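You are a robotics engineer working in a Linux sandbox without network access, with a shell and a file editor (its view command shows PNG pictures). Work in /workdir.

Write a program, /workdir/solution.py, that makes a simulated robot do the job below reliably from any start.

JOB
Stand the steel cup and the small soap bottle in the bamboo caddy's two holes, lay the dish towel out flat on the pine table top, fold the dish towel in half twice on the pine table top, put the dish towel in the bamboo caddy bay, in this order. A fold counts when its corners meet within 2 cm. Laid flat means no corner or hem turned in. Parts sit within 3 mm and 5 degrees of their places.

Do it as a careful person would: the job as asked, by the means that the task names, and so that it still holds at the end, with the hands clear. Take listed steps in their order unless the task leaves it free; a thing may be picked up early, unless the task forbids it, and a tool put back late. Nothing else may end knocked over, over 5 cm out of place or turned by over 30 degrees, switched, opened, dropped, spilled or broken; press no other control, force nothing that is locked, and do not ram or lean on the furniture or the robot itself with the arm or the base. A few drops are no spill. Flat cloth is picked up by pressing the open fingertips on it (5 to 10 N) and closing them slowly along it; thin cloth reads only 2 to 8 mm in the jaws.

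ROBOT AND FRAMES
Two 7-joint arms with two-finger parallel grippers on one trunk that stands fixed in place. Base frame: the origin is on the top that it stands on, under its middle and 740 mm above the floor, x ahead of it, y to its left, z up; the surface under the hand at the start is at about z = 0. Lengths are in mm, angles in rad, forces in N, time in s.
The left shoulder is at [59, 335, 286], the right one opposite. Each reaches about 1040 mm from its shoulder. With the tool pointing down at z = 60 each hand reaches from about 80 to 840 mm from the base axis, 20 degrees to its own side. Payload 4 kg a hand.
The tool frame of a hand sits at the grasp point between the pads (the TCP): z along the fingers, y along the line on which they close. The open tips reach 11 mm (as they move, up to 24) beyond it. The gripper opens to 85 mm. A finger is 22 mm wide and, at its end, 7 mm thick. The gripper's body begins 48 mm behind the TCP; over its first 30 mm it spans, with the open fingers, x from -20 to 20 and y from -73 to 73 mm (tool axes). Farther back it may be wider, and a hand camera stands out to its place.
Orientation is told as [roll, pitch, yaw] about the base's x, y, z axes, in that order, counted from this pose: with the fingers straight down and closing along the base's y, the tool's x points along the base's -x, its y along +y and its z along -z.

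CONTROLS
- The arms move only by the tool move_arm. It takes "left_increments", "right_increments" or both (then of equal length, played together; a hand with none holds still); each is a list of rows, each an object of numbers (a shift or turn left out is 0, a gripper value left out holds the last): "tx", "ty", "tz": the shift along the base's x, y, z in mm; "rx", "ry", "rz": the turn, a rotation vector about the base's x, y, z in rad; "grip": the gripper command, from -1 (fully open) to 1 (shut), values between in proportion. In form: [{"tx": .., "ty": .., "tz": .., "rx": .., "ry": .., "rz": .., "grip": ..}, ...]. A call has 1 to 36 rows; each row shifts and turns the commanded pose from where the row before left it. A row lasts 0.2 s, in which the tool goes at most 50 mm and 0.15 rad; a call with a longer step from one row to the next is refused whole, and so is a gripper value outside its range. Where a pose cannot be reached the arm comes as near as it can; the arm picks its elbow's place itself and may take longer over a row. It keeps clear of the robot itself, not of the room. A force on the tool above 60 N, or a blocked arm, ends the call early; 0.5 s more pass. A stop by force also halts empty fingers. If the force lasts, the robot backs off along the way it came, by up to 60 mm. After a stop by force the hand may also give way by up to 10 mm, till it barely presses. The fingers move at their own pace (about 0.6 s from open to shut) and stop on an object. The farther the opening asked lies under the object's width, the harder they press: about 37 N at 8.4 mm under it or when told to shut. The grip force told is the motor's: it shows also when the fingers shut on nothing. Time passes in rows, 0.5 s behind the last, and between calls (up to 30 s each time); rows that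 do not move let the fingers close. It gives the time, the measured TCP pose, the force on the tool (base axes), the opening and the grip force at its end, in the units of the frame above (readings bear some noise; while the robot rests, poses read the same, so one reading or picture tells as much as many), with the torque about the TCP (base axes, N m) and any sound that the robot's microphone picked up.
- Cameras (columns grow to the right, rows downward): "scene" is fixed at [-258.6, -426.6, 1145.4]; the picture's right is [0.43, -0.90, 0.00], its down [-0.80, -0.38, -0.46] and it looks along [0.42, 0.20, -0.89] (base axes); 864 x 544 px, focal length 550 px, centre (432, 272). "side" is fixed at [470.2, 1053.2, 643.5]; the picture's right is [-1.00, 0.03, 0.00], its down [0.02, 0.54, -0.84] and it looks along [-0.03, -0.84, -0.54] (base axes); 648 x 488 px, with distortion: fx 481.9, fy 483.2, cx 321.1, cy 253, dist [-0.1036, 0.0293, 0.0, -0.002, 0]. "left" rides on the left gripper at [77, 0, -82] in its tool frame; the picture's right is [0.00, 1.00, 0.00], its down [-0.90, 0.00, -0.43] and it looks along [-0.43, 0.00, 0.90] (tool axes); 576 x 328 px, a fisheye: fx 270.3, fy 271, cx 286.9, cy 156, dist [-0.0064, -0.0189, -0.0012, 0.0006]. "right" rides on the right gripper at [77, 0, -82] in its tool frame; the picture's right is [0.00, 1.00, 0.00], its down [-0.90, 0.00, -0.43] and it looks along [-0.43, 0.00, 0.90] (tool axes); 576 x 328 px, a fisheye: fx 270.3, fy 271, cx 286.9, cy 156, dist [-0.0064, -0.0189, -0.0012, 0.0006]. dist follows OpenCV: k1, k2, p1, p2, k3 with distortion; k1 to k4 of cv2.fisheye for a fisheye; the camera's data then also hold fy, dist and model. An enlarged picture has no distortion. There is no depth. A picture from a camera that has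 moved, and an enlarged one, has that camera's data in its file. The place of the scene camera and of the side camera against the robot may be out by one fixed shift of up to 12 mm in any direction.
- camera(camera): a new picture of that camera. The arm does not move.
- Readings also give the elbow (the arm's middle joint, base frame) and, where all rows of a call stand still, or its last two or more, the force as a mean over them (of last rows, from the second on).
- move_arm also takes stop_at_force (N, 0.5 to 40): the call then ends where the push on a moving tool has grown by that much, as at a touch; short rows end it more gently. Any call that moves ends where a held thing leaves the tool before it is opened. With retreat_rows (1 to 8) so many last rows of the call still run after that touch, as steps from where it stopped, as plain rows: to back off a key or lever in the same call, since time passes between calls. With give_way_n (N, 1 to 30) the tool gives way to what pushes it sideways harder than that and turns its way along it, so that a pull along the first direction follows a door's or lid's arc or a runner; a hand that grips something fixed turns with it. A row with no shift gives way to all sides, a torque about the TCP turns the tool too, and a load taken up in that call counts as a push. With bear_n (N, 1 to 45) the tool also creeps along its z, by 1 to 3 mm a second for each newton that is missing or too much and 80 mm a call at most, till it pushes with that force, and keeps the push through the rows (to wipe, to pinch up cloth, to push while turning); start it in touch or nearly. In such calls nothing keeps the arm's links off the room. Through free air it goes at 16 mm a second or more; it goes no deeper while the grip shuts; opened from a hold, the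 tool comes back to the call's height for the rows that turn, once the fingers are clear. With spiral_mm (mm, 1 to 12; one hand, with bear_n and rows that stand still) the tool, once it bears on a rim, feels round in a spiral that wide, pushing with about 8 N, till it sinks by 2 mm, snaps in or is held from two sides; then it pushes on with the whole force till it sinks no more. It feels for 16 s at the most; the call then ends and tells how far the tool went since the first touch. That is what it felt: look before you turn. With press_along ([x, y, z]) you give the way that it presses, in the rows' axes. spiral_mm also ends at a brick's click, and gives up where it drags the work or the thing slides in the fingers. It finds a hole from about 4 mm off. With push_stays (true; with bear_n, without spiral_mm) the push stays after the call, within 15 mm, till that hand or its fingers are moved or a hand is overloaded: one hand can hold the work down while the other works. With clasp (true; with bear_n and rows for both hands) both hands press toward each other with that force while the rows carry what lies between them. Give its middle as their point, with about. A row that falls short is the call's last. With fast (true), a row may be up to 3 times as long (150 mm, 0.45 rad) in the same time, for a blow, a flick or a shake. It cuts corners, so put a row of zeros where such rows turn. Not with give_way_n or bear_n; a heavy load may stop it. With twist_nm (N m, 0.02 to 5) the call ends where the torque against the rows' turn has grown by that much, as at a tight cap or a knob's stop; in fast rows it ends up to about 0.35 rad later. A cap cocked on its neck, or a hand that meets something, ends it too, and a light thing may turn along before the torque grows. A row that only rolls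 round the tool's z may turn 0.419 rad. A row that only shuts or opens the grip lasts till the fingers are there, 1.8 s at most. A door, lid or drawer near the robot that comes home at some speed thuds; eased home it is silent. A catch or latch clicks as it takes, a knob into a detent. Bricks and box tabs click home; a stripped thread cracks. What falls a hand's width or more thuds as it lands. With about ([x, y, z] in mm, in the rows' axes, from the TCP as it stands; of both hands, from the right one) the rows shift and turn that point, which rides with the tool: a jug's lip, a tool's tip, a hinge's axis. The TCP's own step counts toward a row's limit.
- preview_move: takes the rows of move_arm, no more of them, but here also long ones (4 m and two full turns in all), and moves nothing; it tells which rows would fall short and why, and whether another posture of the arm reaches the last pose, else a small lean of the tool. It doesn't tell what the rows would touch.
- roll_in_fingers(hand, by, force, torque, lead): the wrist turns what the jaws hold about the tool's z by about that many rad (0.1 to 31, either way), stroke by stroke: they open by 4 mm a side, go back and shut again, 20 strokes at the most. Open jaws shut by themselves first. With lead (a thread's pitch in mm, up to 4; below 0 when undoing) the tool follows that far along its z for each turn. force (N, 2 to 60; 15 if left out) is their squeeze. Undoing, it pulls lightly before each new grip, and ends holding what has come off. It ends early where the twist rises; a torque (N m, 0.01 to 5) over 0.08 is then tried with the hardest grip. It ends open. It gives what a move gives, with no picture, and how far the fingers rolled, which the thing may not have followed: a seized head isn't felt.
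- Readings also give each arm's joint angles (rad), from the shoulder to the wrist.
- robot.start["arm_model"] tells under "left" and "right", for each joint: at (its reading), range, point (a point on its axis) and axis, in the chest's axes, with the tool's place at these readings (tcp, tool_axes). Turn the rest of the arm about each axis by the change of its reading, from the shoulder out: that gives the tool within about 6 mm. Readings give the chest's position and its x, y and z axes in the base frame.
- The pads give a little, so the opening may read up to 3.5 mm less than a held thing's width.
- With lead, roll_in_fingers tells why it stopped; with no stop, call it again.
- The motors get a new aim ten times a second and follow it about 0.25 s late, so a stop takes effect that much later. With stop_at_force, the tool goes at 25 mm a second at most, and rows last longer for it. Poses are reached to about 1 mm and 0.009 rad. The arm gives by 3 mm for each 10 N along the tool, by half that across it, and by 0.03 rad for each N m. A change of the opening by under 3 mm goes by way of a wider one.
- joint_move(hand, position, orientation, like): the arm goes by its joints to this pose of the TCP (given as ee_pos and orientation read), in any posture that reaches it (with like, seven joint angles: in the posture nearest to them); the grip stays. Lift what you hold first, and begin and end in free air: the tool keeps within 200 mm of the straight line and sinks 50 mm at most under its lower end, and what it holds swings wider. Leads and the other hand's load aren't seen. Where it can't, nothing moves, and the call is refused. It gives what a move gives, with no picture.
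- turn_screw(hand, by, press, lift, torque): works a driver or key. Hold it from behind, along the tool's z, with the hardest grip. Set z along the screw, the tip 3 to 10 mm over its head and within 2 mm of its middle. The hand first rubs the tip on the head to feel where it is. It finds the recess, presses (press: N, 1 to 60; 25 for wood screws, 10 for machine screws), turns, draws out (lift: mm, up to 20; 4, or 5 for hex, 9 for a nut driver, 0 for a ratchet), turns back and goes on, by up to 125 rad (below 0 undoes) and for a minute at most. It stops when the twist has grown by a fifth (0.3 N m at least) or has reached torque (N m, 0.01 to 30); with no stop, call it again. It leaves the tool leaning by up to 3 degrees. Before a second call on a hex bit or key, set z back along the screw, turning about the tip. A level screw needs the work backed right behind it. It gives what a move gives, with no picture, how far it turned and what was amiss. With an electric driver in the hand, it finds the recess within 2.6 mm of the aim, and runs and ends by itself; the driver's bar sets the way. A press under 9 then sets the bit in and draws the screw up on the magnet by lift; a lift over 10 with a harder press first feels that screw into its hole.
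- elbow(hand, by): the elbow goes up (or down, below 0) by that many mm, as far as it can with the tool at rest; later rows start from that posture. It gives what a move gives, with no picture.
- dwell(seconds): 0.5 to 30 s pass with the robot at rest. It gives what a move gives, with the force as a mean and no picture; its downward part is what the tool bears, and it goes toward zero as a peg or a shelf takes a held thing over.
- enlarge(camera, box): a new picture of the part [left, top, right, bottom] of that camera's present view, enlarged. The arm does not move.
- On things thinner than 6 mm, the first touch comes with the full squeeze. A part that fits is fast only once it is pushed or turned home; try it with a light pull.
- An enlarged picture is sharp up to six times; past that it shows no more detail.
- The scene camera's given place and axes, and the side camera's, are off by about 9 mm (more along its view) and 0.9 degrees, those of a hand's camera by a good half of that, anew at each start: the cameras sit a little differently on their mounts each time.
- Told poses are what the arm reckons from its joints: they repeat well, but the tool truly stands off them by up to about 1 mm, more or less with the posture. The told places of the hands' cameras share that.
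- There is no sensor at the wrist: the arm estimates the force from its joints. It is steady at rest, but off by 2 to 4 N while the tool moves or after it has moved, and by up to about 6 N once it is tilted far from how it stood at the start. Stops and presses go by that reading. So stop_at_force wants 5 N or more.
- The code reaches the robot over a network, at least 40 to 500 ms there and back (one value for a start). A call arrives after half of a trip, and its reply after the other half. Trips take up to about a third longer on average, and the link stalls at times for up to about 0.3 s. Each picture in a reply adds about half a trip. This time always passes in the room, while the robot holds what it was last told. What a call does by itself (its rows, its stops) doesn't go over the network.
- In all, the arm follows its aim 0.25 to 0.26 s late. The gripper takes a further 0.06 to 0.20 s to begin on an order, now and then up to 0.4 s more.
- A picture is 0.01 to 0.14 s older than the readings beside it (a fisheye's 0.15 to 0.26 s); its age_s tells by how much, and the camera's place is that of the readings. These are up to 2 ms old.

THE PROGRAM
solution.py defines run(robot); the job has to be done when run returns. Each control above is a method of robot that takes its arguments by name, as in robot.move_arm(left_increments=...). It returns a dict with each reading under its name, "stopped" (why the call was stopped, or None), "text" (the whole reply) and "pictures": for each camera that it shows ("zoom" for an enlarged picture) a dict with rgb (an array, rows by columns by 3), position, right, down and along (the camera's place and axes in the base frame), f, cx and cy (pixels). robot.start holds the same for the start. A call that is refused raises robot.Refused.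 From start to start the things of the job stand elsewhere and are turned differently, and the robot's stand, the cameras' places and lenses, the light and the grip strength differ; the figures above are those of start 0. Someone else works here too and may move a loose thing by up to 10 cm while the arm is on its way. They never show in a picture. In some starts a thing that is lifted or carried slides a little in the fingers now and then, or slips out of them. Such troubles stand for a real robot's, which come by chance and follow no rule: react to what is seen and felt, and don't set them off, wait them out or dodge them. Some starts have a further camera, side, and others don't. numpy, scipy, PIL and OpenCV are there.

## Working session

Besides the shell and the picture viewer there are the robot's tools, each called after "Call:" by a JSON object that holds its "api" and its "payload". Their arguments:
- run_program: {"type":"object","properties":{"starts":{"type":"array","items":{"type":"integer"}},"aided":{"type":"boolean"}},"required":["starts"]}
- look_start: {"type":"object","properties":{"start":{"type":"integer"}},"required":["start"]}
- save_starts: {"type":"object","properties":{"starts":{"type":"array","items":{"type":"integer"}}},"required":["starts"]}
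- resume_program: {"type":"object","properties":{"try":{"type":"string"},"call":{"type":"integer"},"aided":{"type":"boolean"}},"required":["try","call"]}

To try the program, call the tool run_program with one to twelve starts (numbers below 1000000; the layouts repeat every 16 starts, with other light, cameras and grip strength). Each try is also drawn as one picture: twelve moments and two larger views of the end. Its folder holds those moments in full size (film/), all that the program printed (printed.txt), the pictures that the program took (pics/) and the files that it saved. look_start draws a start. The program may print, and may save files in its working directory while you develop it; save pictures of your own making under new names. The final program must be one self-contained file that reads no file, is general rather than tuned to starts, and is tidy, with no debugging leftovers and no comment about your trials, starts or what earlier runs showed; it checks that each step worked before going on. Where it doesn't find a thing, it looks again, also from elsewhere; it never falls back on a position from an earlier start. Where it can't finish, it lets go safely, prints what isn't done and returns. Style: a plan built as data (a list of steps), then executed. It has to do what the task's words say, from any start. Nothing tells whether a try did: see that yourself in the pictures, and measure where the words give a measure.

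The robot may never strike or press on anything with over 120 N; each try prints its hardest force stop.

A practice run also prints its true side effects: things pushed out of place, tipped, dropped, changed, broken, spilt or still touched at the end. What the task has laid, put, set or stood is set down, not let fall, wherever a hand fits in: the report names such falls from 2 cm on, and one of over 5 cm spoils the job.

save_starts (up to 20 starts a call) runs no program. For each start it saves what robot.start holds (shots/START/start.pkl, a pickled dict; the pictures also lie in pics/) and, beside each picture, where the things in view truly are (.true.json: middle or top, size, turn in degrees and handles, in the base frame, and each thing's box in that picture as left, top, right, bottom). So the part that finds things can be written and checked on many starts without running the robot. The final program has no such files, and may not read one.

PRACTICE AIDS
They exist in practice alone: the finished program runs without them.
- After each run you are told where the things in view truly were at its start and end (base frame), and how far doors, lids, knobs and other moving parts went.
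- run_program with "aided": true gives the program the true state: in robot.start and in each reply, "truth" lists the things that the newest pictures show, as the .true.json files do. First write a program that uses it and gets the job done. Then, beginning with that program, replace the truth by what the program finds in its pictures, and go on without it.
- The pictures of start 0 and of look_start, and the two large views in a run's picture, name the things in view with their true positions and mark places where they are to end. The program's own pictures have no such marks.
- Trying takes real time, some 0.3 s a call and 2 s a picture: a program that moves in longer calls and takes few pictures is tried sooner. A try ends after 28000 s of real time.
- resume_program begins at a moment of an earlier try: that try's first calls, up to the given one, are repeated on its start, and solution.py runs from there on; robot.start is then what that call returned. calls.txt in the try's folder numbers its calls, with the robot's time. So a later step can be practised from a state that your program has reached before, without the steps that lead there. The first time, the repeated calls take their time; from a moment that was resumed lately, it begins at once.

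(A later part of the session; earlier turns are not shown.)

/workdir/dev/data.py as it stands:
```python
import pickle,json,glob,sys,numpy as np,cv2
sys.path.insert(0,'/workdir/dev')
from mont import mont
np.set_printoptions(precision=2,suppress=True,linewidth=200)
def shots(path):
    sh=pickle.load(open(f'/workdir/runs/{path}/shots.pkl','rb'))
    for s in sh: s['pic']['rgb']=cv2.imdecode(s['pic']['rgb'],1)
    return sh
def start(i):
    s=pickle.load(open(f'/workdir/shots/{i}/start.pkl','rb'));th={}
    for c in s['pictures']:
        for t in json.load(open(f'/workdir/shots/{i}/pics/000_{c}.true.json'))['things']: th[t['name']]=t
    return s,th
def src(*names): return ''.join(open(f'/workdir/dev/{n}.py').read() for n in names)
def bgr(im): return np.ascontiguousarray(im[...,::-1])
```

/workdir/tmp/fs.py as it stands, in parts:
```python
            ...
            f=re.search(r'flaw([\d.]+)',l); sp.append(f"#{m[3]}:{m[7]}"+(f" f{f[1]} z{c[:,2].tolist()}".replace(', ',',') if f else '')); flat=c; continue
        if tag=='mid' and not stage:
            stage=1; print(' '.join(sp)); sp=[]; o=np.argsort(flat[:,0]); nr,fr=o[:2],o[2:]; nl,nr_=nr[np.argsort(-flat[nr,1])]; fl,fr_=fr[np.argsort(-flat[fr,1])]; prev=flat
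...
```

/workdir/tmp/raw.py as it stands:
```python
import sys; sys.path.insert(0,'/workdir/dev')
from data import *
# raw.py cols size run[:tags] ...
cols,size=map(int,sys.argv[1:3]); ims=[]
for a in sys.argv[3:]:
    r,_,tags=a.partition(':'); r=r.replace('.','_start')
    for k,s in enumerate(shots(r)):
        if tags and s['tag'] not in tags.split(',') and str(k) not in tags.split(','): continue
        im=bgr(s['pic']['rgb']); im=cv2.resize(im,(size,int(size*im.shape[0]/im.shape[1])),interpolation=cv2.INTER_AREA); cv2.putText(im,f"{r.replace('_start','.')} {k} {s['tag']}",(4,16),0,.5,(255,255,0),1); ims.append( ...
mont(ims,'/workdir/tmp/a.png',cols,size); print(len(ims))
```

Call:
{"api": "run_program", "payload": {"starts": [176,177,178,179,180,181,182,184,185,186,188,190], "aided": true}}

```text
start 176: the program crashed; ended at 289 s after 121 calls; force stops 0; side effects: none; picture: runs/040_start176/film.png
truly, at the start (base frame, mm): steel brush cup middle [531.0, -520.0, 43.0], turned -88.0 degrees; small soap bottle middle [174.0, -535.0, 59.0], turned -99.0 degrees; dish towel middle [457.0, 392.0, 24.0], its own corners [[326.0, 427.0, 3.0], [436.0, 393.0, 2.0], [599.0, 332.0, 15.0], [430.0, 287.0, 1.0]], 24% lying open; pine table top top [348.0, -25.0, 0.0], turned -90.0 degrees; bamboo caddy bay top [444.0, -345.0, 6.0], turned -90.0 degrees; bamboo caddy middle [408.0, -345.0, 20.0], turned -90.0 degrees
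truly, at the end (base frame, mm): steel brush cup middle [531.0, -520.0, 43.0], turned -88.0 degrees; small soap bottle middle [174.0, -535.0, 59.0], turned -99.0 degrees; dish towel middle [473.0, 21.0, 1.0], its own corners [[617.0, 232.0, 1.0], [333.0, 218.0, 19.0], [327.0, -188.0, 4.0], [624.0, -184.0, 1.0]], 100% lying open; pine table top top [348.0, -25.0, 0.0], turned -90.0 degrees; bamboo caddy bay top [444.0, -345.0, 6.0], turned -90.0 degrees; bamboo caddy middle [408.0, -345.0, 20.0], turned -90.0 degrees
Traceback (most recent call last):
  File "solution.py", line 2057, in run
    if attempt(F.once,2):
       ~~~~~~~^^^^^^^^^^
  File "solution.py", line 2046, in attempt
    try: f(*a); return True
         ~^^^^
  File "solution.py", line 1842, in once
    hands.set_on(*plans[hand][:2], stripes=True)
    ~~~~~~~~~~~~^^^^^^^^^^^^^^^^^^^^^^^^^^^^^^^^
  File "solution.py", line 1529, in set_on
    shift = self.cloth.shift_to(Cloth([self.eyes.picture(hand)], body.room), pinch.edge, stripes=stripes)
  File "solution.py", line 1043, in shift_to
    points = points[later.grid.read(cv2.erode(later.seen, np.ones((9, 9))), points) > 0.5]
                    ~~~~~~~~~~~~~~~^^^^^^^^^^^^^^^^^^^^^^^^^^^^^^^^^^^^^^^^^^^^^^^^
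  File "solution.py", line 616, in read
    return read_pixels(image, ((xy - self.low) / self.step)[..., ::-1])
  File "solution.py", line 601, in read_pixels
    values = cv2.remap(image, padded, None, cv2.INTER_LINEAR)
cv2.error: OpenCV(4.12.0) /io/opencv/modules/imgproc/src/imgwarp.cpp:1703: error: (-215:Assertion failed) !_map1.empty() in function 'remap'

start 177: the program ran to its end; ended at 348 s after 143 calls; force stops 0; side effects: none; picture: runs/040_start177/film.png
truly, at the start (base frame, mm): steel brush cup middle [255.0, -636.0, 43.0], turned -173.0 degrees; small soap bottle middle [391.0, -652.0, 59.0], turned 114.0 degrees; dish towel middle [516.0, 309.0, 19.0], its own corners [[417.0, 399.0, 6.0], [515.0, 321.0, 1.0], [626.0, 209.0, 2.0], [508.0, 268.0, 6.0]], 24% lying open; pine table top top [348.0, -125.0, 0.0], turned -90.0 degrees; bamboo caddy bay top [444.0, -445.0, 6.0], turned -90.0 degrees; bamboo caddy middle [408.0, -445.0, 20.0], turned -90.0 degrees
truly, at the end (base frame, mm): steel brush cup middle [255.0, -636.0, 43.0], turned -173.0 degrees; small soap bottle middle [391.0, -652.0, 59.0], turned 114.0 degrees; dish towel middle [473.0, 0.0, 1.0], its own corners [[619.0, 209.0, 1.0], [332.0, 203.0, 18.0], [327.0, -202.0, 6.0], [622.0, -202.0, 6.0]], 100% lying open; pine table top top [348.0, -125.0, 0.0], turned -90.0 degrees; bamboo caddy bay top [444.0, -445.0, 6.0], turned -90.0 degrees; bamboo caddy middle [408.0, -445.0, 20.0], turned -90.0 degrees
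TROUBLE TimeoutError()

start 178: the program crashed; ended at 193 s after 87 calls; force stops 0; side effects: none; picture: runs/040_start178/film.png
truly, at the start (base frame, mm): steel brush cup middle [405.0, -625.0, 43.0], turned -160.0 degrees; small soap bottle middle [73.0, -646.0, 59.0], turned 32.0 degrees; dish towel middle [489.0, 345.0, 28.0], its own corners [[371.0, 369.0, 2.0], [468.0, 346.0, 1.0], [609.0, 317.0, 2.0], [500.0, 234.0, 1.0]], 20% lying open; pine table top top [348.0, -125.0, 0.0], turned -90.0 degrees; bamboo caddy bay top [444.0, -445.0, 6.0], turned -90.0 degrees; bamboo caddy middle [408.0, -445.0, 20.0], turned -90.0 degrees
truly, at the end (base frame, mm): steel brush cup middle [405.0, -625.0, 43.0], turned -160.0 degrees; small soap bottle middle [73.0, -646.0, 59.0], turned 32.0 degrees; dish towel middle [474.0, 5.0, 1.0], its own corners [[620.0, 213.0, 5.0], [327.0, 210.0, 8.0], [325.0, -202.0, 8.0], [612.0, -192.0, 13.0]], 99% lying open; pine table top top [348.0, -125.0, 0.0], turned -90.0 degrees; bamboo caddy bay top [444.0, -445.0, 6.0], turned -90.0 degrees; bamboo caddy middle [408.0, -445.0, 20.0], turned -90.0 degrees
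Traceback (most recent call last):
  File "solution.py", line 2057, in run
    if attempt(F.once,2):
       ~~~~~~~^^^^^^^^^^
  File "solution.py", line 2046, in attempt
    try: f(*a); return True
         ~^^^^
  File "solution.py", line 1842, in once
    hands.set_on(*plans[hand][:2], stripes=True)
    ~~~~~~~~~~~~^^^^^^^^^^^^^^^^^^^^^^^^^^^^^^^^
  File "solution.py", line 1529, in set_on
    shift = self.cloth.shift_to(Cloth([self.eyes.picture(hand)], body.room), pinch.edge, stripes=stripes)
  File "solution.py", line 1043, in shift_to
    points = points[later.grid.read(cv2.erode(later.seen, np.ones((9, 9))), points) > 0.5]
                    ~~~~~~~~~~~~~~~^^^^^^^^^^^^^^^^^^^^^^^^^^^^^^^^^^^^^^^^^^^^^^^^
  File "solution.py", line 616, in read
    return read_pixels(image, ((xy - self.low) / self.step)[..., ::-1])
  File "solution.py", line 601, in read_pixels
    values = cv2.remap(image, padded, None, cv2.INTER_LINEAR)
cv2.error: OpenCV(4.12.0) /io/opencv/modules/imgproc/src/imgwarp.cpp:1703: error: (-215:Assertion failed) !_map1.empty() in function 'remap'

start 179: the program ran to its end; ended at 362 s after 167 calls; force stops 0; side effects: none; picture: runs/040_start179/film.png
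truly, at the start (base frame, mm): steel brush cup middle [450.0, -506.0, 43.0], turned 35.0 degrees; small soap bottle middle [264.0, -549.0, 59.0], turned -79.0 degrees; dish towel middle [429.0, 356.0, 21.0], its own corners [[301.0, 362.0, 6.0], [411.0, 359.0, 1.0], [559.0, 358.0, 4.0], [456.0, 241.0, 1.0]], 23% lying open; pine table top top [348.0, -25.0, 0.0], turned -90.0 degrees; bamboo caddy bay top [444.0, -345.0, 6.0], turned -90.0 degrees; bamboo caddy middle [408.0, -345.0, 20.0], turned -90.0 degrees
truly, at the end (base frame, mm): steel brush cup middle [449.0, -521.0, 43.0], turned 34.0 degrees; small soap bottle middle [264.0, -549.0, 59.0], turned -79.0 degrees; dish towel middle [446.0, -350.0, 15.0], its own corners [[343.0, -263.0, 11.0], [336.0, -291.0, 7.0], [475.0, -319.0, 12.0], [329.0, -300.0, 7.0]], 25% lying open; pine table top top [348.0, -25.0, 0.0], turned -90.0 degrees; bamboo caddy bay top [445.0, -345.0, 6.0], turned -90.0 degrees; bamboo caddy middle [408.0, -345.0, 20.0], turned -90.0 degrees

start 180: the program crashed; ended at 269 s after 104 calls; force stops 0; side effects: none; picture: runs/040_start180/film.png
truly, at the start (base frame, mm): steel brush cup middle [207.0, -421.0, 43.0], turned 118.0 degrees; small soap bottle middle [376.0, -436.0, 59.0], turned 106.0 degrees; dish towel middle [361.0, 504.0, 26.0], its own corners [[234.0, 499.0, 4.0], [341.0, 495.0, 1.0], [491.0, 505.0, 13.0], [338.0, 408.0, 1.0]], 24% lying open; pine table top top [298.0, 75.0, 0.0], turned -90.0 degrees; bamboo caddy bay top [394.0, -245.0, 6.0], turned -90.0 degrees; bamboo caddy middle [358.0, -245.0, 20.0], turned -90.0 degrees
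truly, at the end (base frame, mm): steel brush cup middle [207.0, -421.0, 43.0], turned 118.0 degrees; small soap bottle middle [376.0, -436.0, 59.0], turned 106.0 degrees; dish towel middle [441.0, 132.0, 2.0], its own corners [[583.0, 339.0, 6.0], [291.0, 329.0, 9.0], [307.0, -78.0, 5.0], [579.0, -72.0, 10.0]], 97% lying open; pine table top top [298.0, 75.0, 0.0], turned -90.0 degrees; bamboo caddy bay top [394.0, -245.0, 6.0], turned -90.0 degrees; bamboo caddy middle [358.0, -245.0, 20.0], turned -90.0 degrees
Traceback (most recent call last):
  File "solution.py", line 2057, in run
    if attempt(F.once,2):
       ~~~~~~~^^^^^^^^^^
  File "solution.py", line 2046, in attempt
    try: f(*a); return True
         ~^^^^
  File "solution.py", line 1842, in once
    hands.set_on(*plans[hand][:2], stripes=True)
    ~~~~~~~~~~~~^^^^^^^^^^^^^^^^^^^^^^^^^^^^^^^^
  File "solution.py", line 1529, in set_on
    shift = self.cloth.shift_to(Cloth([self.eyes.picture(hand)], body.room), pinch.edge, stripes=stripes)
  File "solution.py", line 1043, in shift_to
    points = points[later.grid.read(cv2.erode(later.seen, np.ones((9, 9))), points) > 0.5]
                    ~~~~~~~~~~~~~~~^^^^^^^^^^^^^^^^^^^^^^^^^^^^^^^^^^^^^^^^^^^^^^^^
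  File "solution.py", line 616, in read
    return read_pixels(image, ((xy - self.low) / self.step)[..., ::-1])
  File "solution.py", line 601, in read_pixels
    values = cv2.remap(image, padded, None, cv2.INTER_LINEAR)
cv2.error: OpenCV(4.12.0) /io/opencv/modules/imgproc/src/imgwarp.cpp:1703: error: (-215:Assertion failed) !_map1.empty() in function 'remap'

start 181: the program ran to its end; ended at 368 s after 146 calls; force stops 0; side effects: none; picture: runs/040_start181/film.png
truly, at the start (base frame, mm): steel brush cup middle [511.0, -624.0, 43.0], turned -83.0 degrees; small soap bottle middle [326.0, -639.0, 59.0], turned 171.0 degrees; dish towel middle [491.0, 305.0, 20.0], its own corners [[368.0, 355.0, 2.0], [486.0, 304.0, 1.0], [605.0, 238.0, 3.0], [468.0, 216.0, 1.0]], 22% lying open; pine table top top [348.0, -125.0, 0.0], turned -90.0 degrees; bamboo caddy bay top [444.0, -445.0, 6.0], turned -90.0 degrees; bamboo caddy middle [408.0, -445.0, 20.0], turned -90.0 degrees
truly, at the end (base frame, mm): steel brush cup middle [511.0, -624.0, 43.0], turned -83.0 degrees; small soap bottle middle [326.0, -639.0, 59.0], turned 171.0 degrees; dish towel middle [471.0, -25.0, 2.0], its own corners [[620.0, 177.0, 3.0], [324.0, 173.0, 6.0], [328.0, -133.0, 6.0], [605.0, -188.0, 4.0]], 88% lying open; pine table top top [348.0, -125.0, 0.0], turned -90.0 degrees; bamboo caddy bay top [444.0, -445.0, 6.0], turned -90.0 degrees; bamboo caddy middle [408.0, -445.0, 20.0], turned -90.0 degrees
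TROUBLE TimeoutError()

start 182: the program ran to its end; ended at 327 s after 153 calls; force stops 0; side effects: none; picture: runs/040_start182/film.png
truly, at the start (base frame, mm): steel brush cup middle [312.0, -553.0, 43.0], turned 96.0 degrees; small soap bottle middle [421.0, -520.0, 59.0], turned 16.0 degrees; dish towel middle [428.0, 367.0, 25.0], its own corners [[299.0, 347.0, 6.0], [418.0, 357.0, 1.0], [559.0, 350.0, 2.0], [409.0, 278.0, 1.0]], 23% lying open; pine table top top [348.0, -25.0, 0.0], turned -90.0 degrees; bamboo caddy bay top [444.0, -345.0, 6.0], turned -90.0 degrees; bamboo caddy middle [408.0, -345.0, 20.0], turned -90.0 degrees
truly, at the end (base frame, mm): steel brush cup middle [312.0, -553.0, 43.0], turned 96.0 degrees; small soap bottle middle [421.0, -520.0, 59.0], turned 16.0 degrees; dish towel middle [474.0, 142.0, 5.0], its own corners [[507.0, 267.0, 1.0], [471.0, 249.0, 1.0], [484.0, 237.0, 19.0], [503.0, 260.0, 3.0]], 27% lying open; pine table top top [348.0, -25.0, 0.0], turned -90.0 degrees; bamboo caddy bay top [444.0, -345.0, 6.0], turned -90.0 degrees; bamboo caddy middle [408.0, -345.0, 20.0], turned -90.0 degrees

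start 184: the program ran to its end; ended at 386 s after 170 calls; force stops 0; side effects: none; picture: runs/040_start184/film.png
truly, at the start (base frame, mm): steel brush cup middle [456.0, -514.0, 43.0], turned 96.0 degrees; small soap bottle middle [241.0, -541.0, 59.0], turned -60.0 degrees; dish towel middle [453.0, 336.0, 19.0], its own corners [[319.0, 374.0, 3.0], [437.0, 335.0, 2.0], [588.0, 300.0, 2.0], [407.0, 240.0, 2.0]], 26% lying open; pine table top top [348.0, -25.0, 0.0], turned -90.0 degrees; bamboo caddy bay top [444.0, -345.0, 6.0], turned -90.0 degrees; bamboo caddy middle [408.0, -345.0, 20.0], turned -90.0 degrees
truly, at the end (base frame, mm): steel brush cup middle [456.0, -514.0, 43.0], turned 96.0 degrees; small soap bottle middle [241.0, -541.0, 59.0], turned -60.0 degrees; dish towel middle [431.0, -266.0, 18.0], its own corners [[461.0, -80.0, 5.0], [455.0, -141.0, 3.0], [334.0, -347.0, 25.0], [343.0, -275.0, 7.0]], 36% lying open; pine table top top [348.0, -25.0, 0.0], turned -90.0 degrees; bamboo caddy bay top [444.0, -345.0, 6.0], turned -90.0 degrees; bamboo caddy middle [408.0, -345.0, 20.0], turned -90.0 degrees

start 185: the program ran to its end; ended at 369 s after 161 calls; force stops 0; side effects: none; picture: runs/040_start185/film.png
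truly, at the start (base frame, mm): steel brush cup middle [116.0, -709.0, 43.0], turned 132.0 degrees; small soap bottle middle [87.0, -630.0, 59.0], turned -88.0 degrees; dish towel middle [354.0, 263.0, 22.0], its own corners [[267.0, 357.0, 4.0], [348.0, 280.0, 1.0], [461.0, 167.0, 1.0], [325.0, 212.0, 1.0]], 22% lying open; pine table top top [298.0, -175.0, 0.0], turned -90.0 degrees; bamboo caddy bay top [394.0, -495.0, 6.0], turned -90.0 degrees; bamboo caddy middle [358.0, -495.0, 20.0], turned -90.0 degrees
truly, at the end (base frame, mm): steel brush cup middle [116.0, -709.0, 43.0], turned 132.0 degrees; small soap bottle middle [87.0, -630.0, 59.0], turned -88.0 degrees; dish towel middle [462.0, 7.0, 1.0], its own corners [[597.0, 220.0, 5.0], [311.0, 204.0, 12.0], [322.0, -206.0, 6.0], [617.0, -188.0, 1.0]], 100% lying open; pine table top top [298.0, -175.0, 0.0], turned -90.0 degrees; bamboo caddy bay top [394.0, -495.0, 6.0], turned -90.0 degrees; bamboo caddy middle [358.0, -495.0, 20.0], turned -90.0 degrees
TROUBLE TimeoutError()

start 186: the program ran to its end; ended at 366 s after 173 calls; force stops 0; side effects: none; picture: runs/040_start186/film.png
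truly, at the start (base frame, mm): steel brush cup middle [411.0, -551.0, 43.0], turned -179.0 degrees; small soap bottle middle [249.0, -564.0, 59.0], turned -72.0 degrees; dish towel middle [500.0, 409.0, 20.0], its own corners [[367.0, 424.0, 4.0], [493.0, 410.0, 2.0], [641.0, 384.0, 4.0], [450.0, 324.0, 2.0]], 26% lying open; pine table top top [348.0, -25.0, 0.0], turned -90.0 degrees; bamboo caddy bay top [444.0, -345.0, 6.0], turned -90.0 degrees; bamboo caddy middle [408.0, -345.0, 20.0], turned -90.0 degrees
truly, at the end (base frame, mm): steel brush cup middle [411.0, -551.0, 43.0], turned -179.0 degrees; small soap bottle middle [249.0, -564.0, 59.0], turned -72.0 degrees; dish towel middle [475.0, 25.0, 1.0], its own corners [[325.0, 232.0, 2.0], [620.0, 232.0, 1.0], [622.0, -185.0, 1.0], [325.0, -180.0, 6.0]], 99% lying open; pine table top top [348.0, -25.0, 0.0], turned -90.0 degrees; bamboo caddy bay top [444.0, -345.0, 6.0], turned -90.0 degrees; bamboo caddy middle [408.0, -345.0, 20.0], turned -90.0 degrees
TROUBLE TimeoutError()

start 188: the program ran to its end; ended at 340 s after 147 calls; force stops 0; side effects: none; picture: runs/040_start188/film.png
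truly, at the start (base frame, mm): steel brush cup middle [400.0, -443.0, 43.0], turned -71.0 degrees; small soap bottle middle [196.0, -406.0, 59.0], turned 54.0 degrees; dish towel middle [541.0, 448.0, 26.0], its own corners [[407.0, 469.0, 5.0], [528.0, 453.0, 1.0], [681.0, 418.0, 2.0], [549.0, 363.0, 1.0]], 21% lying open; pine table top top [348.0, 75.0, 0.0], turned -90.0 degrees; bamboo caddy bay top [444.0, -245.0, 6.0], turned -90.0 degrees; bamboo caddy middle [408.0, -245.0, 20.0], turned -90.0 degrees
truly, at the end (base frame, mm): steel brush cup middle [400.0, -443.0, 43.0], turned -71.0 degrees; small soap bottle middle [196.0, -406.0, 59.0], turned 54.0 degrees; dish towel middle [471.0, 124.0, 1.0], its own corners [[612.0, 334.0, 8.0], [331.0, 317.0, 20.0], [325.0, -83.0, 1.0], [621.0, -80.0, 6.0]], 100% lying open; pine table top top [348.0, 75.0, 0.0], turned -90.0 degrees; bamboo caddy bay top [444.0, -245.0, 6.0], turned -90.0 degrees; bamboo caddy middle [408.0, -245.0, 20.0], turned -90.0 degrees
TROUBLE TimeoutError()

start 190: the program ran to its end; ended at 350 s after 160 calls; force stops 0; side effects: none; picture: runs/040_start190/film.png
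truly, at the start (base frame, mm): steel brush cup middle [190.0, -455.0, 43.0], turned -100.0 degrees; small soap bottle middle [418.0, -464.0, 59.0], turned -103.0 degrees; dish towel middle [415.0, 440.0, 26.0], its own corners [[283.0, 442.0, 3.0], [406.0, 467.0, 1.0], [548.0, 437.0, 4.0], [418.0, 376.0, 4.0]], 20% lying open; pine table top top [348.0, 25.0, 0.0], turned -90.0 degrees; bamboo caddy bay top [444.0, -295.0, 6.0], turned -90.0 degrees; bamboo caddy middle [408.0, -295.0, 20.0], turned -90.0 degrees
truly, at the end (base frame, mm): steel brush cup middle [190.0, -455.0, 43.0], turned -100.0 degrees; small soap bottle middle [418.0, -464.0, 59.0], turned -103.0 degrees; dish towel middle [448.0, 165.0, 6.0], its own corners [[387.0, 251.0, 1.0], [422.0, 285.0, 1.0], [379.0, 263.0, 8.0], [399.0, 252.0, 26.0]], 27% lying open; pine table top top [348.0, 25.0, 0.0], turned -90.0 degrees; bamboo caddy bay top [444.0, -295.0, 6.0], turned -90.0 degrees; bamboo caddy middle [408.0, -295.0, 20.0], turned -90.0 degrees
```

```bash
cd /workdir && sed -i "s/if tag=='mid' and not stage:/if tag in('mid','grip1') and not stage:/" tmp/fs.py && python3 tmp/fs.py 040 | cut -c1-200; grep -h -E "^(press|gap)" runs/040_start1{79,84,90}/notes.txt | tail -22 | tr '\n' ';'
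```

```text
--- 176
{gap1: 80, inset1: 60, lean1: (0.5, 0.25, 0.0), tgap: 80, scoop: 20, aside: 0, anchor: 90}
#3:0.24 pull #5:0.72 L2 #9:1.0 f1.2 z[3,18,1,12] L2 #13:1.0 f2.9 z[3,1,1,1] L2 #17:1.0 f0.8 z[1,19,4,1]
--- 177
{gap1: 80, inset1: 40, lean1: (0.5, 0.25, 0.0), tgap: 50, scoop: 20, aside: 0, anchor: 70}
#3:0.24 pull TROUBLE the towel seems to have moved #5:0.24 pull #7:0.43 L2 #11:0.58 L2 #15:0.76 L0 #18:0.77 L2 END 
--- 178
{gap1: 46, inset1: 60, lean1: (0.25, 0.0), tgap: 80, scoop: 28, aside: 25, anchor: 70}
#3:0.2 pull #5:0.64 TROUBLE the towel is not in the fingers #8:0.64 TROUBLE the towel is not in the fingers #11:0.66 L2 #15:0.99 f0.4 z[5,8,8,13]
--- 179
{gap1: 80, inset1: 40, lean1: (0.5, 0.25, 0.0), tgap: 80, scoop: 20, aside: 0, anchor: 70}
#3:0.23 pull #6:0.82 f7.6 z[5,1,1,1] L0 #10:0.85 f6.1 z[3,1,5,2] L2 #14:0.99 f0.7 z[7,7,2,10]
  grip1  #17 L c1 mv( 43,  2,z 7) top(229, -9,z 8) | R mv( 42,  0,z 1) top(216,  0,z10) P 229 216 
  hang1  #18 L c1 mv(227, -1,z58) top( 27,-16,z26) | R mv(229, -1,z56) top( 49,  1,z69) P 45 51 
  land1  #19 L c1 mv(-98, -2,z 1) top( 73,-11,z 1) | R mv(-92,  1,z 1) top( 33, -8,z11) P 74 35 
  fold1  #20 L c1 mv(  1,  1,z 1) top( 74,-13,z 2) | R mv(  0,  0,z 1) top( 34, -8,z11) P 75 36 box[429. 159.]
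  mid    #22 L1 mv(  2,  -6,z 1) L2( 73,-14,z 3) L3( 28,-88,z93) L4( 32,-171,z21) top 93 ALL 175 
  land2  #23 L1 mv( -1,   0,z 1) L2( 74,-12,z 3) L3( 29,-58,z47) L4( 34,-150,z18) top 47 ALL 155 
  opened #24 L1 mv(  1,   0,z 1) L2( 73,-12,z 3) L3( 23,-10,z 4) L4( 33,-150,z17) top 46 ALL 154 
  fold2  #25 L1 mv( -1,   1,z 1) L2( 74,-13,z 3) L3( 38, -1,z 4) L4( 34,-151,z16) top 45 ALL 156 box[232. 165.]
  turned #26 L1 mv(-143,-113,z 1) L2( 16, 72,z 4) L3(  2, 35,z 3) L4(152, 26,z17) top 48 ALL 155 box[231. 161.]
  under  #29 L1 mv(  0,   0,z 1) L2( 16, 72,z 4) L3(  2, 35,z 3) L4(147, 19,z13) top 46 ALL 149 
   scooped 4.0
  rim    #30 L1 mv(-22,-335,z 3) L2( 10, 68,z 1) L3( -1, 25,z13) L4(141, 20,z20) top 85 ALL 143 
  in     #31 L1 mv(  4, -72,z 7) L2(  7, 28,z10) L3( -7, -9,z 8) L4(139,-27,z12) top 51 ALL 147 
  stow   #32 L1 mv(  0,   1,z 7) L2(  7, 28,z11) L3( -7, -9,z 7) L4(139,-28,z12) top 52 ALL 147 box[237. 159.]
--- 180
{gap1: 46, inset1: 60, lean1: (0.25, 0.0), tgap: 50, scoop: 20, aside: 0, anchor: 70}
#3:0.24 pull #5:0.74 L0 #8:0.96 f3.1 z[3,1,2,1] L2 #13:0.97 f1.0 z[6,9,5,10]
--- 181
{gap1: 46, inset1: 60, lean1: (0.25, 0.0), tgap: 80, scoop: 20, aside: 0, anchor: 70}
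#3:0.22 pull TROUBLE the fingertips met no table #5:0.22 pull #7:0.4 L0 #10:0.68 L1 #14:0.89 f4.5 z[1,14,60,3] L2 #18:0.88 f4.2 z[1,1,1,11] L2 END 
--- 182
{gap1: 64, inset1: 40, lean1: (0.25, 0.0), tgap: 50, scoop: 20, aside: 0, anchor: 70}
#3:0.23 pull #6:0.79 f6.7 z[1,1,2,1] L0 #10:0.93 f2.3 z[1,1,3,1] L2 #14:0.99 f0.4 z[4,12,3,5]
  grip1  #17 L c1 mv( 24,  0,z11) top(247,  7,z 5) | R mv( 24, -2,z 3) top(254,  4,z 5) P 247 254 
  hang1  #18 L c1 mv(238,  0,z43) top( 34,  6,z40) | R mv(253, -1,z37) top( 16,  4,z38) P 35 17 
  land1  #19 L c1 mv(-69,  1,z 1) top( 40,  4,z 3) | R mv(-82,  0,z 1) top( 40,  3,z 4) P 40 40 
  fold1  #20 L c1 mv(  0,  0,z 1) top( 40,  4,z 3) | R mv(  0,  0,z 1) top( 41,  3,z 3) P 40 41 box[422. 150.]
  mid    #22 L1 mv(  1,  -3,z 1) L2( 40,  3,z 4) L3( 20,-102,z97) L4( -2,-123,z66) top 97 ALL 147 
  land2  #23 L1 mv(  0,   1,z 1) L2( 40,  4,z 3) L3( 19,-53,z51) L4( 10,-79,z17) top 51 ALL 89 
  opened #24 L1 mv(  0,   0,z 1) L2( 40,  4,z 1) L3( 26, -1,z 3) L4( 25,-11,z29) top 29 ALL 40 
  fold2  #25 L1 mv(  0,   0,z 1) L2( 40,  4,z 1) L3( 34, -2,z 3) L4( 28, -9,z23) top 24 ALL 40 box[210. 155.]
  turned #26 L1 mv(-42,   1,z 1) L2( 37, 15,z 1) L3( 32,  8,z 3) L4( 11,-16,z19) top 33 ALL 44 box[211. 157.]
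TROUBLE stow the towel's fold is out of reach
--- 184
{gap1: 80, inset1: 40, lean1: (0.25, 0.0), tgap: 80, scoop: 20, aside: 25, anchor: 90}
#3:0.26 pull #5:0.79 f7.8 z[1,1,4,2] L0 #9:0.93 f2.0 z[2,1,7,1] L2 #13:0.99 f0.5 z[4,11,2,13]
  grip1  #16 L c1 mv( 48,  2,z10) top(184,  8,z 1) | R mv( 41,  0,z 2) top(219,  9,z13) P 184 219 
  hang1  #17 L c1 mv(187,-51,z50) top( 26, 50,z80) | R mv(229, -4,z56) top( 25, 17,z56) P 64 30 
  land1  #18 L c1 mv(-84,-17,z 3) top( 34, 72,z 1) | R mv(-94,  2,z 1) top( 40, 13,z11) P 80 43 
  fold1  #19 L c1 mv(  1,  0,z 4) top( 45, 66,z 1) | R mv(  0,  0,z 1) top( 41, 13,z10) P 80 44 box[422. 146.]
  mid    #21 L1 mv(  0,   0,z 4) L2( 45, 63,z 1) L3( 16,-23,z96) L4(-23,-25,z64) top 98 ALL 131 
  land2  #22 L1 mv(  1,   3,z 1) L2( 44, 72,z 1) L3( 11, 12,z47) L4(-27, 10,z15) top 62 ALL 95 
  opened #23 L1 mv(  0,  -1,z 2) L2( 45, 72,z 1) L3(  1, 35,z53) L4(-28,-10,z22) top 53 ALL 112 
  fold2  #24 L1 mv(  0,   1,z 2) L2( 45, 72,z 1) L3(  3, 69,z 4) L4(-20, 52,z21) top 40 ALL 85 box[214. 168.]
  turned #25 L1 mv(-51, -36,z 4) L2(-62, 57,z 2) L3(-67, 16,z 3) L4(-58,-12,z22) top 39 ALL 84 box[219. 166.]
  under  #28 L1 mv( -3,   1,z 1) L2(-60, 57,z 4) L3(-65, 15,z 3) L4(-51,-17,z24) top 37 ALL 83 
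   scooped 2.1
  rim    #29 L1 mv( 38,-140,z 2) L2( 10, 61,z 7) L3(-120,-165,z 1) L4(-118,-200,z24) top 68 ALL 291 
  in     #30 L1 mv(-13,-134,z 3) L2(  6, 61,z 5) L3(-105,-133,z 7) L4(-119,-205,z24) top 57 ALL 295 
  stow   #31 L1 mv(  0,   0,z 3) L2(  6, 61,z 5) L3(-112,-134,z 7) L4(-121,-206,z25) top 56 ALL 296 box[366. 208.]
--- 185
{gap1: 80, inset1: 60, lean1: (0.5, 0.25, 0.0), tgap: 50, scoop: 20, aside: 25, anchor: 70}
#3:0.22 pull #5:0.61 L0 #9:0.97 f3.1 z[1,1,2,1] L2 #14:1.0 f0.9 z[5,11,7,9] L2 #19:0.98 f0.6 z[2,1,1,8] L2 END 
--- 186
{gap1: 64, inset1: 60, lean1: (0.5, 0.25, 0.0), tgap: 80, scoop: 28, aside: 0, anchor: 70}
#3:0.26 pull #5:0.8 f11.8 z[1,1,4,1] L0 #9:0.96 f2.6 z[1,1,3,1] L2 #13:1.0 f1.6 z[5,17,1,6] L2 #18:1.0 f0.9 z[1,1,1,1] L2 #23:1.0 f1.2 z[2,19,7,1] L2 END 
--- 188
{gap1: 80, inset1: 40, lean1: (0.25, 0.0), tgap: 80, scoop: 20, aside: 25, anchor: 70}
#3:0.21 pull #6:0.84 f9.5 z[1,1,7,1] L0 #11:0.93 f2.2 z[2,1,7,2] L2 #15:0.99 f1.1 z[1,20,1,1] L2 #21:0.99 f1.3 z[1,1,1,4] L2 END 
--- 190
{gap1: 64, inset1: 40, lean1: (0.25, 0.0), tgap: 80, scoop: 20, aside: 25, anchor: 90}
#3:0.2 pull #6:0.74 L2 #11:0.95 f1.1 z[5,16,1,1] L2 #16:0.99 f0.4 z[8,1,6,6]
  grip1  #19 L c0 mv( 27,  1,z 2) top(249, -9,z 1) | R mv( 30, -3,z 6) top(223, -7,z 6) P 249 223 
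  hang1  #20 L c0 mv(230, -1,z44) top(  9,-10,z48) | R mv(221, 33,z35) top( 42,-34,z50) P 14 56 
  land1  #21 L c0 mv(-78,  0,z 1) top( 41,-14,z 1) | R mv(-54,-13,z 1) top( 21,-23,z 4) P 43 31 
  fold1  #22 L c0 mv(  1,  0,z 1) top( 40,-14,z 1) | R mv(  1,  1,z 1) top( 22,-23,z 4) P 42 32 box[426. 150.]
  mid    #24 L1 mv(  3,  -7,z 1) L2( 40, -8,z 1) L3( 19,-89,z75) L4( 12,-85,z68) top 92 ALL 117 
  land2  #25 L1 mv(  0,   0,z 1) L2( 40, -8,z 1) L3( 16,-52,z24) L4( 10,-48,z17) top 49 ALL 59 
  opened #26 L1 mv(  0,   0,z 1) L2( 46, -7,z 1) L3( 15,-38,z31) L4(  9,-39,z16) top 42 ALL 53 
  fold2  #27 L1 mv(  0,   0,z 1) L2( 47, -7,z 1) L3(  7, 14,z 6) L4(  8, -7,z26) top 34 ALL 48 box[217. 164.]
  turned #28 L1 mv(-123, -45,z 1) L2( 35, 35,z 1) L3( -8, 13,z 8) L4( 12,  2,z26) top 29 ALL 49 box[220. 165.]
TROUBLE stow the towel's fold is out of reach
gap [3.6];gap [2.3, 2.3];gap [2.3, 2.3];gap [2.0, 2.9];gap [2.3];press -0.9 1.4;press -0.2;gap [2.7];gap [2.7, 2.3];gap [2.3, 2.3];gap [3.1, 2.7];gap [3.6];press 2.3 1.6;press 2.8;gap [2.4];gap [2.8, 2.8];gap [2.4, 2.4];gap [2.4, 2.0];gap [4.0];press 3.4 2.2;press 3.1;
```

```bash
cd /workdir && for s in 185 186 188 176; do grep -h "^==" runs/040_start$s/notes.txt | tail -n +3 | cut -c11-140; echo; done; python3 tmp/ov.py 4 380 270 040.185:14,19 040.186:13,18,23 040.188:15,21 040.176:9,13 040.181:14,18 040.177:18
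```

```text
#9 @57 126 342 192 1|615 190 1|621 -221 2|365 -167 1 o 0.97 top 19 P 273 262 ALL 498 A1.00 box[424. 298.] flaw3.1
#14 @96 211 542 250 5|258 191 11|322 -209 7|611 -158 9 o 1.0 top 12 P 290 293 ALL 509 A1.02 box[423. 298.] flaw0.9
#19 @132 300 260 185 2|548 228 1|615 -178 1|323 -212 8 o 0.98 top 10 P 291 294 ALL 508 A1.01 box[421. 298.] flaw0.6

#9 @49 98 348 228 1|602 209 1|624 -182 3|335 -179 1 o 0.96 top 19 P 255 289 ALL 494 A0.98 box[420. 291.] flaw2.6
#13 @82 169 615 238 5|335 219 17|325 -181 1|622 -180 6 o 1.0 top 17 P 281 297 ALL 510 A1.02 box[417. 298.] flaw1.6
#18 @113 234 268 216 1|556 270 1|639 -138 1|347 -192 1 o 1.0 top 7 P 293 297 ALL 513 A1.01 box[418. 295.] flaw0.9
#23 @145 303 620 233 2|336 222 19|326 -186 7|624 -185 1 o 1.0 top 19 P 285 298 ALL 512 A1.03 box[417. 300.] flaw1.2

#11 @58 132 339 328 2|619 323 1|620 -84 7|335 -78 2 o 0.93 top 19 P 280 285 ALL 499 A0.94 box[417. 286.] flaw2.2
#15 @87 203 562 365 1|287 303 20|325 -83 1|619 -47 1 o 0.99 top 20 P 283 296 ALL 507 A0.99 box[415. 297.] flaw1.1
#21 @120 270 326 331 1|613 293 1|559 -115 1|268 -69 4 o 0.99 top 10 P 290 295 ALL 503 A0.99 box[413. 295.] flaw1.3

#9 @59 145 623 230 3|340 223 18|326 -178 1|619 -182 12 o 1.0 top 18 P 283 293 ALL 505 A1.02 box[417. 302.] flaw1.2
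#13 @89 212 322 225 3|601 223 1|642 -171 1|346 -187 1 o 1.0 top 10 P 279 296 ALL 509 A1.02 box[417. 300.] flaw2.9
#17 @118 281 617 232 1|333 218 19|327 -188 4|624 -184 1 o 1.0 top 19 P 285 297 ALL 510 A1.03 box[419. 298.] flaw0.8

12
```

View /workdir/tmp/a.png

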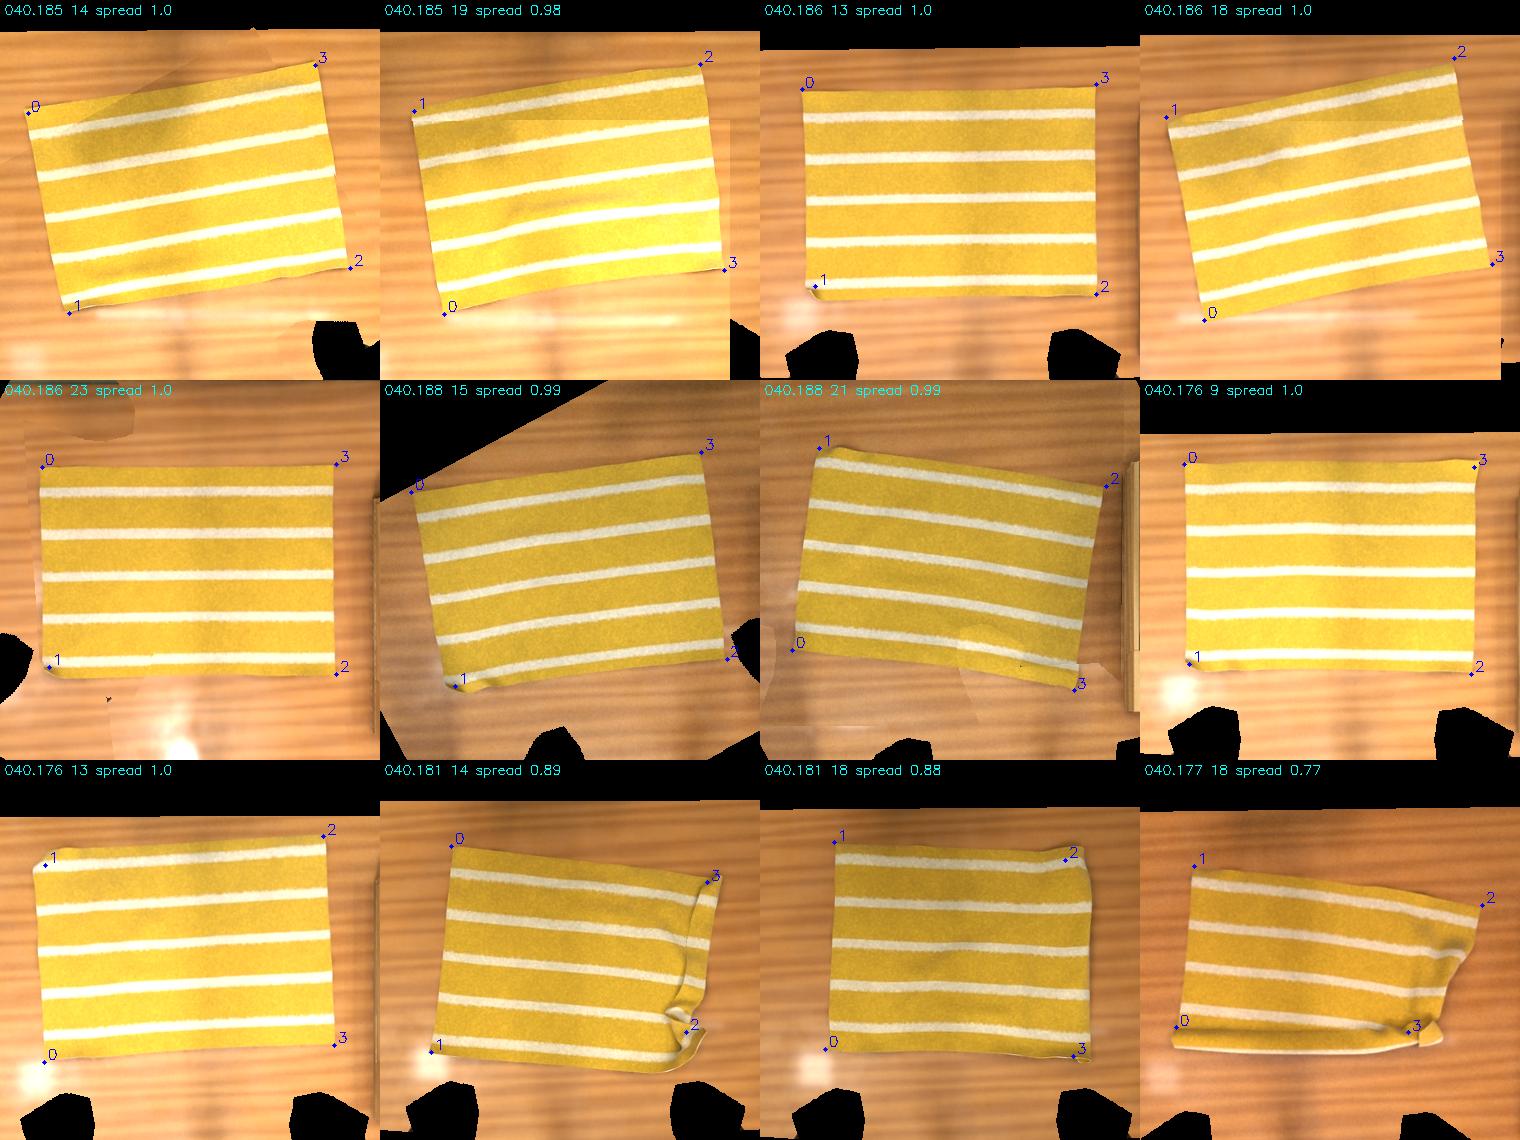

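```bash
cd /workdir && python3 tmp/raw.py 6 255 040.179:grip1,hang1,land1,fold1,turned,under 040.182:grip1,hang1,land1,fold1,fold2,turned 040.184:grip1,hang1,land1,fold1,turned,under 040.190:grip1,hang1,land1,fold1,fold2,turned
```

```text
24
```

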